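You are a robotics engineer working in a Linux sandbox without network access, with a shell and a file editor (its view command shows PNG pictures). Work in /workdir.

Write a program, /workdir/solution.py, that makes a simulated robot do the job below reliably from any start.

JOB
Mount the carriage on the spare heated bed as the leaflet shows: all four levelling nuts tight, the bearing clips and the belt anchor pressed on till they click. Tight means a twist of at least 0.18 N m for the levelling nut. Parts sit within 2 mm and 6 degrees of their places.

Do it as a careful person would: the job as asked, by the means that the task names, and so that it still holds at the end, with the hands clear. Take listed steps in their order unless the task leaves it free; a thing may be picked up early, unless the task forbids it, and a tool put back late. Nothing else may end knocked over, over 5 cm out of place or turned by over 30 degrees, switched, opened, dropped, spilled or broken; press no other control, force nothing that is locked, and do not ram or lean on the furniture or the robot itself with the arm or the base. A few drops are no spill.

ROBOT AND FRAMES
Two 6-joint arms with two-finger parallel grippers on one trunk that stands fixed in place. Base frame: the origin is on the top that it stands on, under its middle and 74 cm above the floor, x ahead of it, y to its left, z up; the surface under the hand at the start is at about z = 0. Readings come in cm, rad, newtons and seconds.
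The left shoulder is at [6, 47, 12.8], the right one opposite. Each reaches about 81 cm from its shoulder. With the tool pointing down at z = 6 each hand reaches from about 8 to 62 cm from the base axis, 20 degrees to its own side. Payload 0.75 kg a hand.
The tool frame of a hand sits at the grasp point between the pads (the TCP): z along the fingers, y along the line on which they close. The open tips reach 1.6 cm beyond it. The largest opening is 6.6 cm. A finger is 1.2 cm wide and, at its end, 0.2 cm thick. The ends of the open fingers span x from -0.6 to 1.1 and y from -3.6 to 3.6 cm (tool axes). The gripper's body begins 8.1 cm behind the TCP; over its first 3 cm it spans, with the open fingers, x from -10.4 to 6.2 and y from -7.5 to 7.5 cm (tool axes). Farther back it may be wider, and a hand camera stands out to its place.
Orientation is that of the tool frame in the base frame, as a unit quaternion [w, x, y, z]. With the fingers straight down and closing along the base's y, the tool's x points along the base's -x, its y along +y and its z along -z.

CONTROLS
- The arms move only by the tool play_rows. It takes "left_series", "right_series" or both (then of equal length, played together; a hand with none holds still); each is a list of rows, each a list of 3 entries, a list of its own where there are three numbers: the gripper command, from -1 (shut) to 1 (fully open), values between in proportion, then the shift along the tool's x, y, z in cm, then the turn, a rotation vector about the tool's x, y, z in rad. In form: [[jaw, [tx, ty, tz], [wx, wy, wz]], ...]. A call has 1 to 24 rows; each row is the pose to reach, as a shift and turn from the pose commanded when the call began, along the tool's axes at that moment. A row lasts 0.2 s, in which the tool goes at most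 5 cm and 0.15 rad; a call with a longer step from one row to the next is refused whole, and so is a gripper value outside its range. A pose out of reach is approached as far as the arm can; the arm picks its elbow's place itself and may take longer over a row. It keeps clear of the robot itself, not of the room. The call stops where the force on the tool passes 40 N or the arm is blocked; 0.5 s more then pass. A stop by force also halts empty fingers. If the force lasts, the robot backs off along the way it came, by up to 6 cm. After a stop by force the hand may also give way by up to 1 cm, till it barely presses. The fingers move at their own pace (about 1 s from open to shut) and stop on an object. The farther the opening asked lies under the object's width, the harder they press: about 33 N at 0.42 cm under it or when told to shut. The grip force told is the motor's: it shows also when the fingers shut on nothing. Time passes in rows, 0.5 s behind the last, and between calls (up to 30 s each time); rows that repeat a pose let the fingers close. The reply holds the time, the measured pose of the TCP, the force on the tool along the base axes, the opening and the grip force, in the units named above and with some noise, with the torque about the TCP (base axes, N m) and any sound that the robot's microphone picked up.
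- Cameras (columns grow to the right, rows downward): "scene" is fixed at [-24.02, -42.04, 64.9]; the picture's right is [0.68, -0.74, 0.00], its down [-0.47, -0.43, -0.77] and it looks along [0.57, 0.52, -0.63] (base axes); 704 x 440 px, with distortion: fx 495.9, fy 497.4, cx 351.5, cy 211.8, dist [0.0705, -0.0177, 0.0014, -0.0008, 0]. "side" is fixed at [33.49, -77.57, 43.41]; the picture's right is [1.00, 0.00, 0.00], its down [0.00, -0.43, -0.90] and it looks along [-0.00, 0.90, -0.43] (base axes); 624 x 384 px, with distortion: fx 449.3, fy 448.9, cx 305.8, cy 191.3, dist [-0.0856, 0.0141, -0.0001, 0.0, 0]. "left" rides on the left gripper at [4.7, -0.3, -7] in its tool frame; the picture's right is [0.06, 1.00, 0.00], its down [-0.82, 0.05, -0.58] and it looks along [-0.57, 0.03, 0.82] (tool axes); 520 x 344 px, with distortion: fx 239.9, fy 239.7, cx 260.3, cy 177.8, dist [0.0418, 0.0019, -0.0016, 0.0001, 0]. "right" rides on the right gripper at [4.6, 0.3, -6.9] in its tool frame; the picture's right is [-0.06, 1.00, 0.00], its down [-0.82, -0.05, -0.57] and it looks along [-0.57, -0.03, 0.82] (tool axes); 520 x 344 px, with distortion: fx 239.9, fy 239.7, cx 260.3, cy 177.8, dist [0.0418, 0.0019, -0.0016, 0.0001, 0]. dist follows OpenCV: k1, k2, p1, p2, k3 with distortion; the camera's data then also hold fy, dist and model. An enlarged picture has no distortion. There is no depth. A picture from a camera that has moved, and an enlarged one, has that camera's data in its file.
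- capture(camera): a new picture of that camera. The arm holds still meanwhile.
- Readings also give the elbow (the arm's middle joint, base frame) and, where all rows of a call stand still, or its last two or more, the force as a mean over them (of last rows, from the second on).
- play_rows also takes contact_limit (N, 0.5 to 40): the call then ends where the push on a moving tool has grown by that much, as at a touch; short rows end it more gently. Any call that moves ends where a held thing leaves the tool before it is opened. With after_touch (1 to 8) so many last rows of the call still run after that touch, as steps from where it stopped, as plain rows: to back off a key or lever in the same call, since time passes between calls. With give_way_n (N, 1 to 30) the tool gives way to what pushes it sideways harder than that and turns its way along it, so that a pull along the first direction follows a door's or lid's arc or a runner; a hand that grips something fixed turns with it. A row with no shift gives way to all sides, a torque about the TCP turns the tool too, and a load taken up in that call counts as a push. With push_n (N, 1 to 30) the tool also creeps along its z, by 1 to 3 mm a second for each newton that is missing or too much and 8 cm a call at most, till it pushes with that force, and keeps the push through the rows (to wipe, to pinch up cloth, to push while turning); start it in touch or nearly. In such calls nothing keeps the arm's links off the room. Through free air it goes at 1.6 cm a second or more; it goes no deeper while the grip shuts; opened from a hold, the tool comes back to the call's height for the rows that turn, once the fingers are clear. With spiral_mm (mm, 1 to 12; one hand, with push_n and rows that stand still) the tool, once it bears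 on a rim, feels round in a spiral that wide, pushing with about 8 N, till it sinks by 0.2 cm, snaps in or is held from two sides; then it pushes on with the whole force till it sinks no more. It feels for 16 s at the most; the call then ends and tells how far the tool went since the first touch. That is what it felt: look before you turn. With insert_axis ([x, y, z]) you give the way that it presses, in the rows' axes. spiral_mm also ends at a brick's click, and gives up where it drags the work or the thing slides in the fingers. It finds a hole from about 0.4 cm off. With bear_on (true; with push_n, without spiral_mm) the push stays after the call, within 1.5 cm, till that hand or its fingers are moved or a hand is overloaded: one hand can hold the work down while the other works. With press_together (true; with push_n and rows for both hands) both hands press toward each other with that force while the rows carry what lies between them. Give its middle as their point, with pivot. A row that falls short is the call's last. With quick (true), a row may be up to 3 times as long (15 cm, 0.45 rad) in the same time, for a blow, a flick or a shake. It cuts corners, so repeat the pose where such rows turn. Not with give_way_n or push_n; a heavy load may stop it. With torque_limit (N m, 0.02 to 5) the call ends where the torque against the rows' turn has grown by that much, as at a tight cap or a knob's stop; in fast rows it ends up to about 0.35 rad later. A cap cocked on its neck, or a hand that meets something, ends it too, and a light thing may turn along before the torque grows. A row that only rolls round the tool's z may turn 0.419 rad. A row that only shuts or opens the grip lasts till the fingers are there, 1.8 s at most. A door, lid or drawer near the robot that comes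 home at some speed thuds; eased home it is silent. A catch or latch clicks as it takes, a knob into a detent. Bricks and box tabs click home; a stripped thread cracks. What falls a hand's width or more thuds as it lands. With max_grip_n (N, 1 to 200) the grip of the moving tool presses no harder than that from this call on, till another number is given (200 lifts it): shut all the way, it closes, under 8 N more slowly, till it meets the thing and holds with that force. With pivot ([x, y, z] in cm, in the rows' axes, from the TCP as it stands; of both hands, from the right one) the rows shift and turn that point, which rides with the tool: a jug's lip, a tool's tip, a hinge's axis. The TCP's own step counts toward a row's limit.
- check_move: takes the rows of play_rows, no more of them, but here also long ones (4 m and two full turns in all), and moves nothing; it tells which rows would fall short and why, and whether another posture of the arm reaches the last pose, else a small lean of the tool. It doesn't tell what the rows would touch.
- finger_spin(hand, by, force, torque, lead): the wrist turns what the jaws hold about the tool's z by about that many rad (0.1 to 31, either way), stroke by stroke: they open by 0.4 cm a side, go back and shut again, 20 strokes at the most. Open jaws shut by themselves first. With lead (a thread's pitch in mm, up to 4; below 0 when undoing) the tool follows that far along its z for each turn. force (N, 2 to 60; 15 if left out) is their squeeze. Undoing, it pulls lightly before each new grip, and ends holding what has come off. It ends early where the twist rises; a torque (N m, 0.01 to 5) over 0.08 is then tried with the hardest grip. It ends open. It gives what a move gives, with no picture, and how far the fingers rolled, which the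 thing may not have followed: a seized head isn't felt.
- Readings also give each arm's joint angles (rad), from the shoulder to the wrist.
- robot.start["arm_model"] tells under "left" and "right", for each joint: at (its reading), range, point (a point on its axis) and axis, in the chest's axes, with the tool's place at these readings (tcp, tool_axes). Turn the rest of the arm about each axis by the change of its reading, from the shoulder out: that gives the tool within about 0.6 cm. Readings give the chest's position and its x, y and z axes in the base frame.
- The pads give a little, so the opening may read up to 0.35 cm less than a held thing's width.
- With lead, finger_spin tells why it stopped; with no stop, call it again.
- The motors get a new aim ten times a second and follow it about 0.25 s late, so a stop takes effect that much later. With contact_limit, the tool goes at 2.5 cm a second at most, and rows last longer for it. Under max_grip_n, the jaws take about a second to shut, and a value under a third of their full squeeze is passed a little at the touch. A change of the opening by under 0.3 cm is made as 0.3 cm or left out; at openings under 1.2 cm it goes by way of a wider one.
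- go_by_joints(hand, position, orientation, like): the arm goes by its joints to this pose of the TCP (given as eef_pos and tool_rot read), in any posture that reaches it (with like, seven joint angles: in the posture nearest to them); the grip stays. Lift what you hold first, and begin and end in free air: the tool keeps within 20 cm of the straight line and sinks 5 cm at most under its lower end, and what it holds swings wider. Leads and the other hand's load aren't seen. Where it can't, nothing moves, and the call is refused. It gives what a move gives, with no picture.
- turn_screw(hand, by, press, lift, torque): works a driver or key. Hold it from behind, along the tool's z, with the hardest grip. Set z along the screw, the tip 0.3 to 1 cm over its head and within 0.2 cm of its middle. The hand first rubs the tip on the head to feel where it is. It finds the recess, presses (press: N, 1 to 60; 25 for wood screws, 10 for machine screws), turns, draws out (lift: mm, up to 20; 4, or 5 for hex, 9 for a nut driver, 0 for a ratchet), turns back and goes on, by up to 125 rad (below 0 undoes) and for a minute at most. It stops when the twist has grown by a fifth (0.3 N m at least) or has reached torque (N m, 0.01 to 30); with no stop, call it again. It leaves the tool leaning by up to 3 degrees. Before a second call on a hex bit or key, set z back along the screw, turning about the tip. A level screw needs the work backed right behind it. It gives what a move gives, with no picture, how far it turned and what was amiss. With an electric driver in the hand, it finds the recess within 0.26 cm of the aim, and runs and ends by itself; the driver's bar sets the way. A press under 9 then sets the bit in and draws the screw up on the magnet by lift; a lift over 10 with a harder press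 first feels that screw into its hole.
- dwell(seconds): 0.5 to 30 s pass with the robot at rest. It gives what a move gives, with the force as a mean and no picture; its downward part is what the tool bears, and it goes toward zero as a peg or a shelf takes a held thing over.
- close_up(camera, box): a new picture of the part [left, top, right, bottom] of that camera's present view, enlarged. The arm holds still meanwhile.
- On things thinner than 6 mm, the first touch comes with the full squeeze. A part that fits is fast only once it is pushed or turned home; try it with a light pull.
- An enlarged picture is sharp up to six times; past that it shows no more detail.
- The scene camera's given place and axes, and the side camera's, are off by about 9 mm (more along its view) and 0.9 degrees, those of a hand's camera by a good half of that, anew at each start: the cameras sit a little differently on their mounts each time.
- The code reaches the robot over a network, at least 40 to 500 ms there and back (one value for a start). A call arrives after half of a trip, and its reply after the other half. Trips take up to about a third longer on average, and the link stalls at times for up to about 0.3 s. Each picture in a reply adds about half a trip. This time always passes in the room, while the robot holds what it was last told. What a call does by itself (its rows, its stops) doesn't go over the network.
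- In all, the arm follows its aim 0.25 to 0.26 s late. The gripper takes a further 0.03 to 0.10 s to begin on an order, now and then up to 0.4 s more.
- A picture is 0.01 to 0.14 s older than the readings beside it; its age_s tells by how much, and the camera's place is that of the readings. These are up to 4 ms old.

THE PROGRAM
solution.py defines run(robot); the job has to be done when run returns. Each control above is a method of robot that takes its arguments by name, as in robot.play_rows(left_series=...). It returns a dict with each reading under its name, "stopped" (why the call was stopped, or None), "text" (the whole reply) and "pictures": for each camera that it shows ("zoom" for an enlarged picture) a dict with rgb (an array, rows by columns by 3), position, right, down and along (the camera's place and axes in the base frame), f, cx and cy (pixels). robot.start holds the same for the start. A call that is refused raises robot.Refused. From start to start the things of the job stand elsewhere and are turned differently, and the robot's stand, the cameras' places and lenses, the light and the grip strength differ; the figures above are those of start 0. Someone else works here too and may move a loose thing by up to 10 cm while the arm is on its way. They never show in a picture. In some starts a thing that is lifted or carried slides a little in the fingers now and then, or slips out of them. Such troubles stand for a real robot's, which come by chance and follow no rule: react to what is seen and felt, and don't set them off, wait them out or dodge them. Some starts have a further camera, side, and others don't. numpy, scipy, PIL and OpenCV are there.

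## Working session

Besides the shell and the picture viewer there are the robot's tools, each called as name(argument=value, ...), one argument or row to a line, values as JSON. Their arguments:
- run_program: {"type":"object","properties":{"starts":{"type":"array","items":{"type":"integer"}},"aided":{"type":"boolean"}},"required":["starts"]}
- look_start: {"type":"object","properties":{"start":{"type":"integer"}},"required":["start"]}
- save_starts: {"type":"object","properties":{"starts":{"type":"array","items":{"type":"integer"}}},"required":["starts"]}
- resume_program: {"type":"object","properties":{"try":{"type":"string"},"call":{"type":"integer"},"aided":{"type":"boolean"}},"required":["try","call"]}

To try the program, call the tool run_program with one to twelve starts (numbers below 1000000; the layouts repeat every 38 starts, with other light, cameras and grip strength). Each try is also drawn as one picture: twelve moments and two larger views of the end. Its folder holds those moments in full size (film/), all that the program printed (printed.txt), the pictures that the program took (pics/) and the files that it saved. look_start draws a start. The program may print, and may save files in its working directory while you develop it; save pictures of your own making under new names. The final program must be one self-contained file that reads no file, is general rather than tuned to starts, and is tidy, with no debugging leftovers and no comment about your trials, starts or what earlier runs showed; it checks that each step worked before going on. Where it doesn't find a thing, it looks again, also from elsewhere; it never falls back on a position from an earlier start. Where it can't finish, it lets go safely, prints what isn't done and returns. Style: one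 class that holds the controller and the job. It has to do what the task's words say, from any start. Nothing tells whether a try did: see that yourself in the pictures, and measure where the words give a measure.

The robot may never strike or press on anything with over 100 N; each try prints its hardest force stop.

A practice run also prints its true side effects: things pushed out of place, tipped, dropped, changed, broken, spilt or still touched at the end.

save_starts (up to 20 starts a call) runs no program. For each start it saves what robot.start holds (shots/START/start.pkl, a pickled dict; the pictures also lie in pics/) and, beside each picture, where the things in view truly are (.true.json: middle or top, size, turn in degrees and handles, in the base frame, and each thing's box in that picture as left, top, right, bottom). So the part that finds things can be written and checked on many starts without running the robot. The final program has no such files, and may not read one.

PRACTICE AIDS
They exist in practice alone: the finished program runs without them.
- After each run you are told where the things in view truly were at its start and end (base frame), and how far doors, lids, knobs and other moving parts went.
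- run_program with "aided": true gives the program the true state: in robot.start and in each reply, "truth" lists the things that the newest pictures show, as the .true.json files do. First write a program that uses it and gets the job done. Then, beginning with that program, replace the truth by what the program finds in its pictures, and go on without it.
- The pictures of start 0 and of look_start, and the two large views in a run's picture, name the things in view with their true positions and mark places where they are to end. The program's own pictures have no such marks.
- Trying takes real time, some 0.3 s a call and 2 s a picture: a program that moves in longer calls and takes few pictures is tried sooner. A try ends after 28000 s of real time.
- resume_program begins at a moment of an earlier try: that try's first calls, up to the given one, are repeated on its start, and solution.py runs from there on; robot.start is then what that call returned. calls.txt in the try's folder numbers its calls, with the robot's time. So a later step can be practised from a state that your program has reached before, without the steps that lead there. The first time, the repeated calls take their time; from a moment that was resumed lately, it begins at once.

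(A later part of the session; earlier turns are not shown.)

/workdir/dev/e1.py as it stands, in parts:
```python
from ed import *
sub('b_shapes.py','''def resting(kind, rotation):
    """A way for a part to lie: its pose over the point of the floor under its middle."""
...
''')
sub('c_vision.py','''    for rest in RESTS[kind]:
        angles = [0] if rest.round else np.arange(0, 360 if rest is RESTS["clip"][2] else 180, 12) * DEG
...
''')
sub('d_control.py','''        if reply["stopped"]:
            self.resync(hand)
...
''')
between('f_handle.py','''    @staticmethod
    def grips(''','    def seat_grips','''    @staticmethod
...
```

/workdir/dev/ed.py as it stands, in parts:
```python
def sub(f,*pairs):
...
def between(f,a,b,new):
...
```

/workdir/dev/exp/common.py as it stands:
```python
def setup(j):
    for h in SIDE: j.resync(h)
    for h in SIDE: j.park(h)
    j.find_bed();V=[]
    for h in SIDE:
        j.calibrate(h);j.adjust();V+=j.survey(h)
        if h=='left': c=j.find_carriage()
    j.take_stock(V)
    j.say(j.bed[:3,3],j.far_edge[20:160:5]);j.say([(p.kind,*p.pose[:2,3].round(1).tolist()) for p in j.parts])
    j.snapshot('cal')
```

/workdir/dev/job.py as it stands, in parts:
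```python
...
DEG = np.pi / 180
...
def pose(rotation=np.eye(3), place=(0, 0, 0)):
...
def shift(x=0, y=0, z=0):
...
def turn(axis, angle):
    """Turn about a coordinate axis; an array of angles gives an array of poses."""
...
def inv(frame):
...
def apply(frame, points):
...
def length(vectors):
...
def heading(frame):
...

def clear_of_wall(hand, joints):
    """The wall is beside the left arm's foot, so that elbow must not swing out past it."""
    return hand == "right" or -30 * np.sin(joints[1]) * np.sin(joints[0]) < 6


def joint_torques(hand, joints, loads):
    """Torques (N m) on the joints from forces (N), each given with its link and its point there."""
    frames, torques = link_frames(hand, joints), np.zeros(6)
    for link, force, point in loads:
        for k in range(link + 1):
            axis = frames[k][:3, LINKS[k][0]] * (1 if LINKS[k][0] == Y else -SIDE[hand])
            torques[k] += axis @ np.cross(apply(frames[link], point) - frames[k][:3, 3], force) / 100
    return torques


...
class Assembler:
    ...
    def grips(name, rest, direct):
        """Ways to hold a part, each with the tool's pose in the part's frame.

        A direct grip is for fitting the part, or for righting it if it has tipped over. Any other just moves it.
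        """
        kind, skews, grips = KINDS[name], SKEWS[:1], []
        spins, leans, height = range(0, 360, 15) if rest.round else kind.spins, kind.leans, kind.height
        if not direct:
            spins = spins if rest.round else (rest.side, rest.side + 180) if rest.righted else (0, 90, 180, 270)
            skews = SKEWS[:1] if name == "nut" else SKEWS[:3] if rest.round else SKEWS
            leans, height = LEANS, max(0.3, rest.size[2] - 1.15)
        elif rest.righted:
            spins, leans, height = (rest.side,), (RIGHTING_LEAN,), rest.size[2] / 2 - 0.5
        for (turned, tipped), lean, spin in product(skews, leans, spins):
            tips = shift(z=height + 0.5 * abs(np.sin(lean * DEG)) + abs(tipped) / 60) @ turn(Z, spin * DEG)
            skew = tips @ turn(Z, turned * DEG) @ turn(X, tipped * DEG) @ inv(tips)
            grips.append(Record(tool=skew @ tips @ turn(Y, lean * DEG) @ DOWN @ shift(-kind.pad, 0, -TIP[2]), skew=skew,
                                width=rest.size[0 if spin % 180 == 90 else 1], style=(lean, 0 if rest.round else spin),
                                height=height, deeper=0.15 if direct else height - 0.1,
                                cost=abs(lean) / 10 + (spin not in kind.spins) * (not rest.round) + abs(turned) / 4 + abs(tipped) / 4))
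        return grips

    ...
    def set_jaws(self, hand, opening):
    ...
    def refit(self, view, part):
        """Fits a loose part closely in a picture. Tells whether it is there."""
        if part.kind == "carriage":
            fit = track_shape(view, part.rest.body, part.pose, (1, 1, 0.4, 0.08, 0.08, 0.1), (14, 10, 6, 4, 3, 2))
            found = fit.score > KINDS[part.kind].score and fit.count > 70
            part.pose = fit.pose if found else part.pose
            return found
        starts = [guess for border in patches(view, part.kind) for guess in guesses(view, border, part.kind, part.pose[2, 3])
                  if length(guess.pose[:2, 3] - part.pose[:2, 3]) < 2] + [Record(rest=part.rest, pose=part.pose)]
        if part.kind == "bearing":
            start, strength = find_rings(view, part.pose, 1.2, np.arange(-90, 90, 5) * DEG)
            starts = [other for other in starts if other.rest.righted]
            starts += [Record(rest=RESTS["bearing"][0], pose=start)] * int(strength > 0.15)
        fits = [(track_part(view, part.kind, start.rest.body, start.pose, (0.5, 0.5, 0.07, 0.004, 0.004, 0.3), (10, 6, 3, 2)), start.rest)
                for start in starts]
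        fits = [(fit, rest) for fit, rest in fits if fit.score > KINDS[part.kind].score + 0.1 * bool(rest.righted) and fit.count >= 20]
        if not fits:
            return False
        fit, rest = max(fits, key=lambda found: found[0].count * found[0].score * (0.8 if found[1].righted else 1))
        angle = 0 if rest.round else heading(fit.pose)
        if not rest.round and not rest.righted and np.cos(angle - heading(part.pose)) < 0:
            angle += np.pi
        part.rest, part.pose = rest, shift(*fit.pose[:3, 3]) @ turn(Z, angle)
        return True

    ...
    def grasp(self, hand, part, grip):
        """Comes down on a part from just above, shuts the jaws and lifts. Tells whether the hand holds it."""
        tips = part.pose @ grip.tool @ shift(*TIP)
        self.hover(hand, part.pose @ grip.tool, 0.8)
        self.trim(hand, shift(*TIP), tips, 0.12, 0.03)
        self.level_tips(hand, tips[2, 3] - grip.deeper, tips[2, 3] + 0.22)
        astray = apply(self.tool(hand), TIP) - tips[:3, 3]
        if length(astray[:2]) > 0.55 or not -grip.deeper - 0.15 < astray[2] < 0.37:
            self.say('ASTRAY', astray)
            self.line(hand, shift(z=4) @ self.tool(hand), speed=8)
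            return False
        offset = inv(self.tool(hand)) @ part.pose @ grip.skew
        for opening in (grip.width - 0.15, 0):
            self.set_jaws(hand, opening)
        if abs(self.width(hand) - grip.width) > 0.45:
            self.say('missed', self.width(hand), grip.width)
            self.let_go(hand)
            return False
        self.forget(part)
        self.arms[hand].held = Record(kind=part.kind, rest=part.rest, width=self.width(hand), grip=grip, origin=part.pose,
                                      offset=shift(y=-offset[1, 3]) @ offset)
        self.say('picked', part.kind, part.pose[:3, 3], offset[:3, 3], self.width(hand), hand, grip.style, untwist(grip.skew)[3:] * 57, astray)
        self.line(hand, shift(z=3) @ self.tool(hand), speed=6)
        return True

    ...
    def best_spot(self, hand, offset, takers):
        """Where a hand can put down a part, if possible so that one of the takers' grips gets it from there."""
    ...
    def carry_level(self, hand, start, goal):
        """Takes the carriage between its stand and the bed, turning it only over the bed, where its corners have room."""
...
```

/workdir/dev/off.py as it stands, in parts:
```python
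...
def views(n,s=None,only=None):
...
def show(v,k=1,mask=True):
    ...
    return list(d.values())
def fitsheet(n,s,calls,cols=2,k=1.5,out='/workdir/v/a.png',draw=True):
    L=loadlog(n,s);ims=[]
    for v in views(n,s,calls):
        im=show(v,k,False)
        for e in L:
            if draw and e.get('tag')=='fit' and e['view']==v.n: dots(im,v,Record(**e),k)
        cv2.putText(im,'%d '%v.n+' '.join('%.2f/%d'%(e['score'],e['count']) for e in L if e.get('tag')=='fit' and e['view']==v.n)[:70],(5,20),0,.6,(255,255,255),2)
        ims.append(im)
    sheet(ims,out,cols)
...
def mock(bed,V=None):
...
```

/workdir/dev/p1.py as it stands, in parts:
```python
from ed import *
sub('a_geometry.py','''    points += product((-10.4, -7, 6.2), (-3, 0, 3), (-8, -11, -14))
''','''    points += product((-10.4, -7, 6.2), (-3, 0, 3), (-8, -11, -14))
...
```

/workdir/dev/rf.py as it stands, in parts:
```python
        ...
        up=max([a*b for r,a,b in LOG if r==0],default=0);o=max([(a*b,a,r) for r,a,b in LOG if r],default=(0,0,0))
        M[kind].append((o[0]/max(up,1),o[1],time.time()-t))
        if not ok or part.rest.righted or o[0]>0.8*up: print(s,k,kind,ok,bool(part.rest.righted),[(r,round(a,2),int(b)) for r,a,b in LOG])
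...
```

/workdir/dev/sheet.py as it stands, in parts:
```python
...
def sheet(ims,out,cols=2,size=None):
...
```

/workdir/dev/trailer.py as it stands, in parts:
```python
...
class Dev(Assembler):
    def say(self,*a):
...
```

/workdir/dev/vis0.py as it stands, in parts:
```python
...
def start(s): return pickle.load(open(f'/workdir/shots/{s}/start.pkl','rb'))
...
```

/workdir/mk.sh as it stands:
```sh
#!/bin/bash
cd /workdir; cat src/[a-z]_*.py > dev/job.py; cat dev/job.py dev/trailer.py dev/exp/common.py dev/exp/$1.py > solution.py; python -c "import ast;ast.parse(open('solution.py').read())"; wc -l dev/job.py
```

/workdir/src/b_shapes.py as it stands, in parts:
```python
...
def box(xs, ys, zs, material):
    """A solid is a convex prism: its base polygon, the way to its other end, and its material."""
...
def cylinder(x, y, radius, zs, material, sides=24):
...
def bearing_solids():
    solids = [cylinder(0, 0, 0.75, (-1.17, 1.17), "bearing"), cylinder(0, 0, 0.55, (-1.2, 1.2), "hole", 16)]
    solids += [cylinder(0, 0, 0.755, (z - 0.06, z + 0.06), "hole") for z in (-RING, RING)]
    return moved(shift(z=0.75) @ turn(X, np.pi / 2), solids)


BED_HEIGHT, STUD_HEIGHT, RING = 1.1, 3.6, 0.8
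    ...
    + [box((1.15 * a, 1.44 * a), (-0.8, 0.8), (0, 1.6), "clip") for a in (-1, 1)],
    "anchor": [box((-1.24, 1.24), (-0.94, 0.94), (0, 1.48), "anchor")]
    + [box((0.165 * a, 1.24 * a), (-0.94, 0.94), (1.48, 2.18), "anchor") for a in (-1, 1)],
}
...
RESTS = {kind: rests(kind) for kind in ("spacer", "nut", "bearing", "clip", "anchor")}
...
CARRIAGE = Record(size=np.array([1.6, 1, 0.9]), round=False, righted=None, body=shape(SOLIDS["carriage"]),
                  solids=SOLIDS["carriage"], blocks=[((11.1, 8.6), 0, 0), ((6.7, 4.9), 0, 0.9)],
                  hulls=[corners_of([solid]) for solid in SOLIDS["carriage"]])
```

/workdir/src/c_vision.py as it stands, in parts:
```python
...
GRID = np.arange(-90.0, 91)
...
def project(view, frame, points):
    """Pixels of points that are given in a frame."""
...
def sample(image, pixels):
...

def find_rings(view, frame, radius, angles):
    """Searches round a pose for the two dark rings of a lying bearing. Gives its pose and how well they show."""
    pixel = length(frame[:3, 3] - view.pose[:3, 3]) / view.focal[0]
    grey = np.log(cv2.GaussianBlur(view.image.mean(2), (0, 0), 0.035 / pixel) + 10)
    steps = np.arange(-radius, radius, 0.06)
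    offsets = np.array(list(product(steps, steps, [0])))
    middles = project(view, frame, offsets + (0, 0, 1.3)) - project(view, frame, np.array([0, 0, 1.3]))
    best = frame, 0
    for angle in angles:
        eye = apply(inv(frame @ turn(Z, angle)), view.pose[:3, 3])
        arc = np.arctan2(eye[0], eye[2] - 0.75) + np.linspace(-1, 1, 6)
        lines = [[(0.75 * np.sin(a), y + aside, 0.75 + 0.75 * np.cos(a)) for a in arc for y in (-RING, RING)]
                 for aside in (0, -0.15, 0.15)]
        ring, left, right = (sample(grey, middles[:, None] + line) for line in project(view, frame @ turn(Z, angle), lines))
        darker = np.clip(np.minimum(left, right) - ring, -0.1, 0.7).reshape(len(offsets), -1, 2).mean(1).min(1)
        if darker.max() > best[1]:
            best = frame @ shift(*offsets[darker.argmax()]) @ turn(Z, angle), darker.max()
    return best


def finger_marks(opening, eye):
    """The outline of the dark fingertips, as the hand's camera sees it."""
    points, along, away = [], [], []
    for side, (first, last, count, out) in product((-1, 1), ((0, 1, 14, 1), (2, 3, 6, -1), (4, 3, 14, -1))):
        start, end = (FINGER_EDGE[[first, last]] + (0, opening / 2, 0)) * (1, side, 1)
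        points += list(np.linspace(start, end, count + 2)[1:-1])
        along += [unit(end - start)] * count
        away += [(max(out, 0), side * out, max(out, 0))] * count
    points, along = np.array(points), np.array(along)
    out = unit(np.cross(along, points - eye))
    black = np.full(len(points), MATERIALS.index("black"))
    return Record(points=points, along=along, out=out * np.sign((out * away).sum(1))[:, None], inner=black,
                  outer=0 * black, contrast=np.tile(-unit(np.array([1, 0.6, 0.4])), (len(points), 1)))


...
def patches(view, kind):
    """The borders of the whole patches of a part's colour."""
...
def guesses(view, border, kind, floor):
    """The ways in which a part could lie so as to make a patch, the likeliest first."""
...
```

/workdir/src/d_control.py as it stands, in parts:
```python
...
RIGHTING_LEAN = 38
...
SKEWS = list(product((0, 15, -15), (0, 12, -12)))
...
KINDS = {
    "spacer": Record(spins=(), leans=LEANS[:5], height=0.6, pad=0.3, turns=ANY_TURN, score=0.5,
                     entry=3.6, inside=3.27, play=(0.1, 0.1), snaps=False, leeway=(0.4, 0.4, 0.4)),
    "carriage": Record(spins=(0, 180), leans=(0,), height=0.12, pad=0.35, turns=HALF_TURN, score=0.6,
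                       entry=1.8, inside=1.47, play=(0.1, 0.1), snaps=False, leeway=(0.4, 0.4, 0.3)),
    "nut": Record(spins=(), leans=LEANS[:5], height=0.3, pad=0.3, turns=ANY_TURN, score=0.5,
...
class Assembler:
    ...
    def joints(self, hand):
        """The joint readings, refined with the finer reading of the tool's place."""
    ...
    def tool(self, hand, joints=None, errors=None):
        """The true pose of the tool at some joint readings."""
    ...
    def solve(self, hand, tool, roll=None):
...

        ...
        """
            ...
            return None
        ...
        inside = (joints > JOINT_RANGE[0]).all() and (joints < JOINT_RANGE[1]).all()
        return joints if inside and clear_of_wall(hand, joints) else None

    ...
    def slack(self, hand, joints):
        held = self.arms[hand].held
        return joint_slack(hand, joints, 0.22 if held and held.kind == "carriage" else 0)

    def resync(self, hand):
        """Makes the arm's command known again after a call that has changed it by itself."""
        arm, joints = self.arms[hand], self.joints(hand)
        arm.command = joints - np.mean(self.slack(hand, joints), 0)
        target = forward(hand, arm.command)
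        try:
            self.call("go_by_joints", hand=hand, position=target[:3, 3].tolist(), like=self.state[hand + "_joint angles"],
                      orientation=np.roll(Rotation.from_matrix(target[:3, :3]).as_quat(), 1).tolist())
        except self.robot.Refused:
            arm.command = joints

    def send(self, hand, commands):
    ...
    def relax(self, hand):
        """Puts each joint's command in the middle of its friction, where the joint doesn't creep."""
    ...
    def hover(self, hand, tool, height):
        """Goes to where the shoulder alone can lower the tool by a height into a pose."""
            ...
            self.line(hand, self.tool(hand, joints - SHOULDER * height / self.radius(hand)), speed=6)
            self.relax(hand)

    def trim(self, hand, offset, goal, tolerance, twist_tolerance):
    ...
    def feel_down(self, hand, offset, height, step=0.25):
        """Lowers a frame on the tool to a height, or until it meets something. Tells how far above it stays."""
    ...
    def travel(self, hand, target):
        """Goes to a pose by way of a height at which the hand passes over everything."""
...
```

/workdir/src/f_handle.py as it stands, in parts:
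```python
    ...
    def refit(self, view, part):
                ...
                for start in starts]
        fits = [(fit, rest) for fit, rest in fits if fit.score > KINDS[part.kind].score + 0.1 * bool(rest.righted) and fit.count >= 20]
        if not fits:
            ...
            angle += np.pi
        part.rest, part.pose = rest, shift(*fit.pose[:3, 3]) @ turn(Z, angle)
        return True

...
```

```bash
cd /workdir/dev; cat > e2.py <<'E'
from ed import *
sub('b_shapes.py','''    "anchor": [box((-1.24, 1.24), (-0.94, 0.94), (0, 1.48), "anchor")]
''','''    "anchor": [box((-1.24, 1.24), (-0.94, 0.94), (0.005, 1.48), "anchor"), box((-0.9, 0.9), (-0.61, 0.61), (0, 0.5), "hole")]
''')
between('a_geometry.py','def clear_of_wall','def joint_torques','''def arm_is_clear(hand, joints):
    """The left elbow must not swing out past the wall beside its foot, nor either forearm reach across the trunk."""
    swing, upper_arm, forearm = joints[0], 30 * np.sin(joints[1]), 30 * np.sin(joints[1] + joints[2])
    return (hand == "right" or -upper_arm * np.sin(swing) < 6) and (swing < 1.63 or upper_arm + forearm < 36)


''')
sub('d_control.py','clear_of_wall','arm_is_clear')
between('c_vision.py','def find_rings','def finger_marks','''def find_bearing(view, frame, standing):
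    """Searches round a pose for the two dark rings of a lying bearing, or for the dark end of a standing one.

    Gives the pose at which they show best, or None.
    """
    pixel = length(frame[:3, 3] - view.pose[:3, 3]) / view.focal[0]
    grey = np.log(cv2.GaussianBlur(view.image.mean(2), (0, 0), 0.035 / pixel) + 10)
    steps, top = np.arange(-1.2, 1.2, 0.06), np.array([0, 0, 2.4 if standing else 1.3])
    offsets = np.array(list(product(steps, steps, [0])))
    middles = project(view, frame, offsets + top) - project(view, frame, top)
    best = None, 0.15
    for angle in [0] if standing else np.arange(-90, 90, 5) * DEG:
        if standing:
            lines = [top + radius * turn(Z, np.arange(12) * 30 * DEG)[:, :3, 0] for radius in (0.42, 0.66, 0.66)]
        else:
            eye = apply(inv(frame @ turn(Z, angle)), view.pose[:3, 3])
            arc = np.arctan2(eye[0], eye[2] - 0.75) + np.linspace(-1, 1, 6)
            lines = [[(0.75 * np.sin(a), y + aside, 0.75 + 0.75 * np.cos(a)) for a in arc for y in (-RING, RING)]
                     for aside in (0, -0.15, 0.15)]
        dark, left, right = (sample(grey, middles[:, None] + line) for line in project(view, frame @ turn(Z, angle), lines))
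        darker = np.clip(np.minimum(left, right) - dark, -0.1, 0.7).reshape(len(offsets), -1, 2).mean(1).min(1)
        if darker.max() > best[1]:
            best = frame @ shift(*offsets[darker.argmax()]) @ turn(Z, angle), darker.max()
    return best[0]


''')
between('f_handle.py','        starts = [guess for border','        fits = [(track_part','''        if part.kind == "bearing":
            starts = [Record(rest=rest, pose=find_bearing(view, part.pose, rest.round)) for rest in RESTS["bearing"]]
        else:
            starts = [guess for border in patches(view, part.kind) for guess in guesses(view, border, part.kind, part.pose[2, 3])
                      if length(guess.pose[:2, 3] - part.pose[:2, 3]) < 2] + [Record(rest=part.rest, pose=part.pose)]
''')
sub('f_handle.py','''                for start in starts]
''','''                for start in starts if start.pose is not None]
''','''            spins, leans, height = (rest.side,), (RIGHTING_LEAN,), rest.size[2] / 2 - 0.5
''','''            skews, spins, leans, height = SKEWS[::3], (rest.side,), (RIGHTING_LEAN,), rest.size[2] / 2 - 0.5
''','''(rest.side, rest.side + 180) if''','''(rest.side, (rest.side + 180) % 360) if''',
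'''        for opening in (grip.width - 0.15, 0):
            self.set_jaws(hand, opening)
''','''        if part.kind != "spacer":
            # A hard part is touched lightly first, so that it doesn't jump.
            self.set_jaws(hand, grip.width - 0.15)
        self.set_jaws(hand, 0)
''')
between('f_handle.py','''        held = self.arms[hand].held
        if held.rest is CARRIAGE:
            place = held.origin''','''        self.relax(hand)
        landed''','''        held = self.arms[hand].held
        for _ in range(4):
            if held.rest is CARRIAGE:
                place = held.origin
                self.carry_level(hand, self.tool(hand) @ held.offset, shift(z=2) @ place)
            else:
                place = self.best_spot(hand, held.offset, takers)
                self.travel(hand, shift(z=3) @ place @ inv(held.offset))
            self.hover(hand, place @ inv(held.offset), 0.7)
            if self.feel_down(hand, held.offset, place[2, 3] - 0.2) < 0.7:
                break
            self.say('NO ROOM', place[:3, 3])
            self.bare[tuple(np.searchsorted(GRID, place[:2, 3]))] = False
''')
E
python e2.py; cd ..; ./mk.sh e6; cd dev; cat > t2.py <<'E'
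from off import *
import job
j=mock(np.eye(4));j.failures=[]
_tp=job.track_part;LOG=[]
def tp(v,kind,body,*a):
    f=_tp(v,kind,body,*a);LOG.append(([r.body is body for r in RESTS[kind]].index(True),round(float(f.score),2),int(f.count),round(heading(f.pose)/DEG)));return f
job.track_part=tp
for s,kind,p,ks in [(0,'anchor',(12,-9.6),[440,447,449]),(0,'anchor',(12,-7.7),[475,479]),(0,'anchor',(11.7,-7.9),[512,519,524,528,576,580,589,624,631,636,640,677]),(1,'bearing',(15.3,-4),[142]),(1,'anchor',(16,-10),[901])]:
    for v in views(41,s,ks):
        part=Record(kind=kind,rest=RESTS[kind][0],pose=shift(*p,0));LOG.clear();ok=j.refit(v,part)
        print(v.n,ok,[r is part.rest for r in RESTS[kind]].index(True),part.pose[:3,3],sorted(LOG,key=lambda l:-l[1]*l[2])[:3])
E
python t2.py; (python rf.py 40 80 89 98 105 112 82 > /tmp/a.txt 2>&1 &  python rf.py 40 83 84 86 88 94 111 > /tmp/b.txt 2>&1; wait); cat /tmp/a.txt /tmp/b.txt | sed 's/np.float64//g' | cut -c1-160
```

```text
1784 dev/job.py
440 True 2 [12.04 -9.92  0.08] [(2, 0.73, 158, -120), (2, 0.68, 138, 60), (0, 0.57, 99, 60)]
447 True 2 [11.97 -9.51  0.11] [(2, 0.82, 135, -120), (2, 0.77, 137, 60), (0, 0.52, 91, 60)]
449 True 2 [11.97 -9.54  0.08] [(2, 0.82, 158, -120), (2, 0.76, 156, 60), (0, 0.5, 102, 60)]
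475 True 2 [11.89 -7.94  0.03] [(2, 0.92, 85, 31), (2, 0.82, 87, -150), (3, 0.32, 51, 31)]
479 True 2 [12.06 -7.45  0.11] [(2, 0.79, 104, -140), (2, 0.65, 96, 40), (3, 0.38, 76, 41)]
512 False 0 [11.7 -7.9  0. ] [(3, 0.61, 163, 29), (0, 0.59, 140, 29), (1, 0.2, 43, -145)]
519 True 0 [11.69 -7.87  0.16] [(3, 0.77, 161, 29), (0, 0.81, 128, 29), (2, 0.56, 85, -151)]
524 True 0 [11.72 -7.83  0.16] [(3, 0.74, 143, 29), (0, 0.76, 137, 29), (2, 0.61, 101, -151)]
528 True 0 [11.68 -7.89  0.13] [(3, 0.59, 104, 30), (0, 0.61, 80, 30), (2, 0.52, 62, 30)]
576 True 0 [11.71 -7.82  0.12] [(3, 0.75, 145, 29), (0, 0.76, 137, 29), (2, 0.6, 100, -151)]
580 True 3 [11.68 -7.89  0.15] [(3, 0.83, 166, 29), (0, 0.83, 127, 29), (2, 0.51, 76, 29)]
589 True 0 [11.79 -8.14  0.17] [(0, 0.67, 150, 29), (3, 0.63, 152, 29), (2, 0.52, 106, 29)]
624 False 0 [11.7 -7.9  0. ] [(3, 0.63, 108, 29), (0, 0.58, 90, 29), (2, 0.44, 62, -151)]
631 True 0 [11.73 -7.85  0.11] [(3, 0.74, 151, 29), (0, 0.79, 121, 29), (2, 0.51, 78, 30)]
636 True 0 [11.7  -7.85  0.13] [(3, 0.78, 149, 29), (0, 0.74, 133, 29), (2, 0.62, 102, -151)]
640 True 0 [11.69 -7.87  0.12] [(3, 0.6, 106, 30), (0, 0.65, 86, 30), (2, 0.53, 63, 30)]
677 True 0 [11.7  -7.84  0.15] [(3, 0.77, 149, 29), (0, 0.77, 139, 29), (2, 0.58, 96, -151)]
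142 False 0 [15.3 -4.   0. ] [(1, 0.45, 18, 2)]
901 False 0 [ 16. -10.   0.] [(0, 0.0, 0, 0)]
98 1699 anchor True False [(3, (0.54), 170), (0, (0.64), 179), (1, (0.31), 89), (1, (0.26), 67), (2, (0.32), 73), (2, (0.4), 90), (0, (0.14), 37)]
spacer 52 [[0.06 0.14 0.19]
 [0.24 0.35 0.4 ]
 [0.19 0.23 0.26]]
bearing 76 [[0.04 0.1  0.31]
 [0.24 0.38 0.5 ]
 [0.12 0.14 0.15]]
clip 68 [[0.15 0.32 0.76]
 [0.33 0.45 0.68]
 [0.39 0.47 0.5 ]]
anchor 18 [[0.66 0.73 0.81]
 [0.6  0.67 0.76]
 [0.42 0.5  0.54]]
spacer 60 [[0.05 0.11 0.26]
 [0.22 0.32 0.5 ]
 [0.19 0.22 0.26]]
bearing 66 [[0.02 0.09 0.17]
 [0.2  0.36 0.52]
 [0.12 0.14 0.14]]
clip 66 [[0.13 0.28 0.6 ]
 [0.31 0.41 0.61]
 [0.39 0.47 0.57]]
anchor 18 [[0.63 0.72 0.73]
 [0.62 0.66 0.69]
 [0.44 0.5  0.55]]
```

```bash
cd /workdir/dev; cat > t3.py <<'E'
from off import *
ims=[]
for v in views(41,0,[411,440,447,449,475,479,519,402,404])+views(41,1,[142]):
    im=show(v,2,False);im=(255*(im/255.)**.7).astype(np.uint8);cv2.putText(im,str(v.n),(330,150),0,.7,(255,255,255),2);ims.append(im[120:600,310:730])
sheet(ims,'/workdir/v/a.png',4)
E
python t3.py
```

```text
(no output)
```

View /workdir/v/a.png

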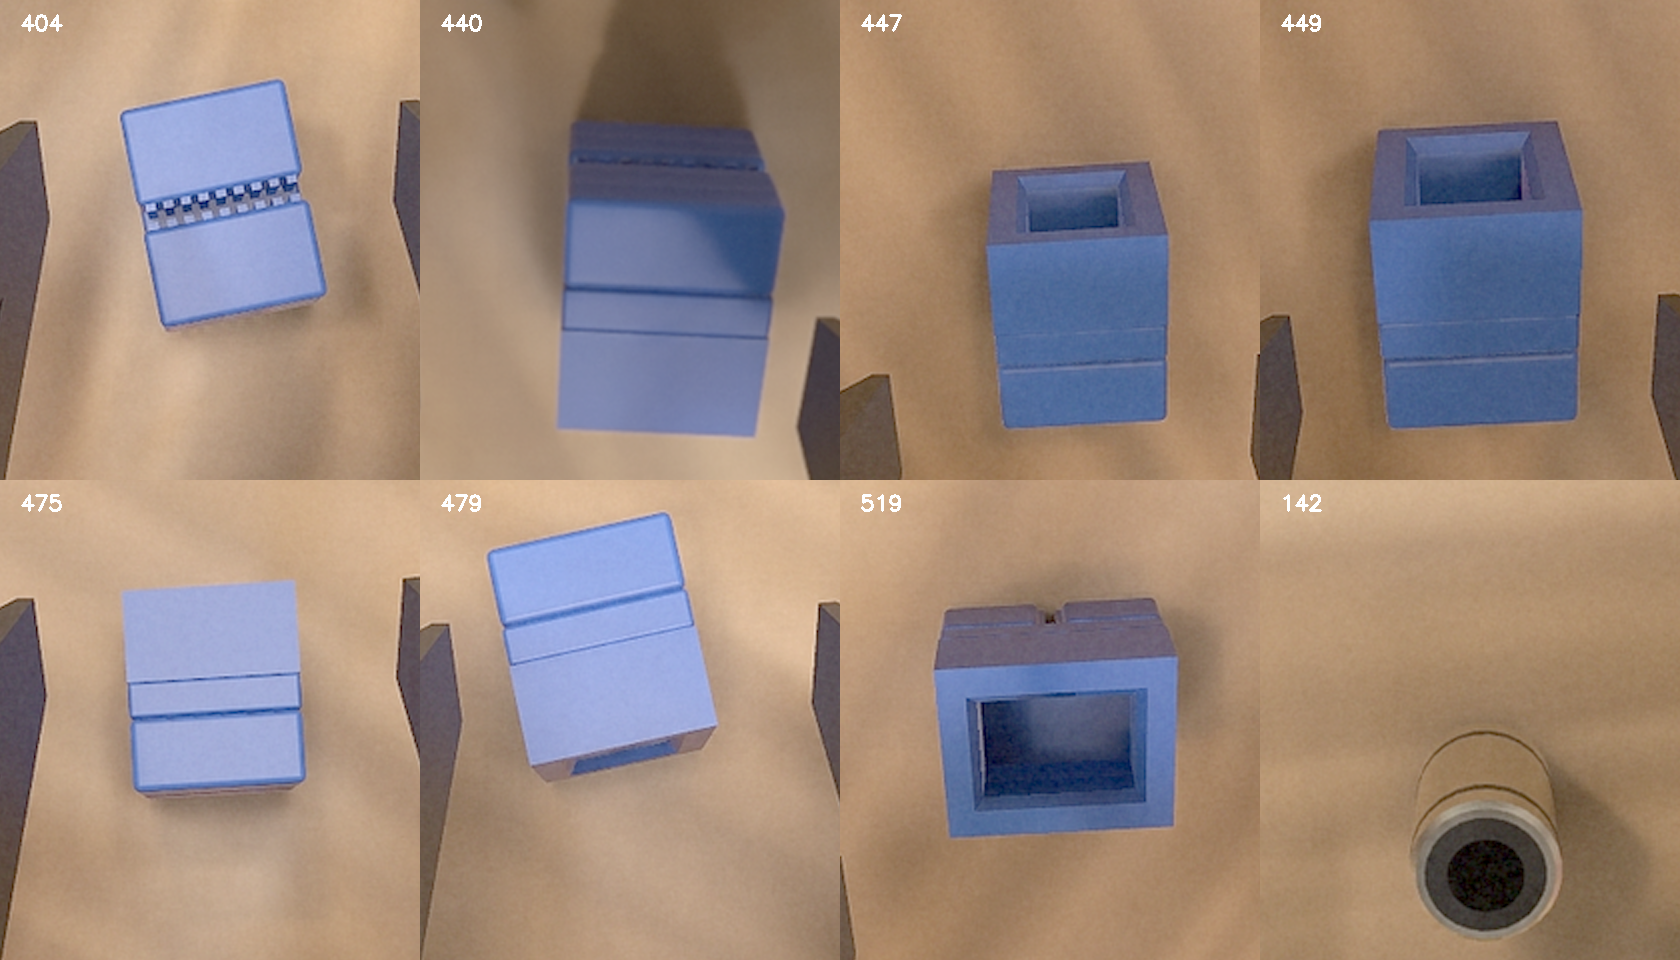

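```bash
cd /workdir/dev; cat > e3.py <<'E'
from ed import *
sub('b_shapes.py','cylinder(0, 0, 0.55, (-1.2, 1.2), "hole", 16)','cylinder(0, 0, 0.6, (-1.18, 1.18), "hole", 16)')
sub('c_vision.py','(0.42, 0.66, 0.66)','(0.5, 0.69, 0.69)')
between('f_handle.py','        fits = [(fit, rest) for fit, rest in fits if','        part.rest, part.pose = rest','''        fit, rest = max(fits, key=lambda found: found[0].count * found[0].score, default=(None, None))
        if fit is None or fit.score < KINDS[part.kind].score + 0.05 * bool(rest.righted) or fit.count < 20:
            return False
        angle = 0 if rest.round else heading(fit.pose)
        if rest is part.rest and not rest.round and np.cos(angle - heading(part.pose)) < 0:
            angle += np.pi
''')
E
sed -i 's/M\[kind\].append((o\[0\]\/max(up,1),o\[1\],time.time()-t))/M[kind].append((o[0]\/max(up,1),o[1],-max([a for r,a,b in LOG if r==0],default=0),-up,*(part.pose[:3,3]-p)))/' rf.py
python rf.py 40 80 89 98 105 | grep -A7 '^bearing'; python e3.py; cd ..; ./mk.sh e6; cd dev; python t2.py | tail -2; python rf.py 40 80 89 98 105 | grep -A7 '^bearing'
```

```text
bearing 54 [[  0.05   0.12   0.31]
 [  0.24   0.37   0.5 ]
 [ -0.94  -0.8   -0.64]
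 [-70.26 -45.49 -26.27]
 [ -0.     0.02   0.11]
 [  0.     0.03   0.08]
 [  0.     0.02   0.08]]
clip 42 [[   0.15    0.32    0.76]
1783 dev/job.py
142 True 1 [16.01 -4.14  0.11] [(1, 1.0, 59, 2)]
901 False 0 [ 16. -10.   0.] [(0, 0.0, 0, 0)]
bearing 54 [[  0.05   0.1    0.22]
 [  0.23   0.36   0.5 ]
 [ -0.94  -0.84  -0.7 ]
 [-71.46 -55.3  -43.68]
 [ -0.     0.02   0.1 ]
 [  0.     0.02   0.09]
 [  0.     0.02   0.08]]
clip 42 [[   0.15    0.32    0.76]
```

```bash
cd /workdir; ./mk.sh full
```

```text
1783 dev/job.py
```

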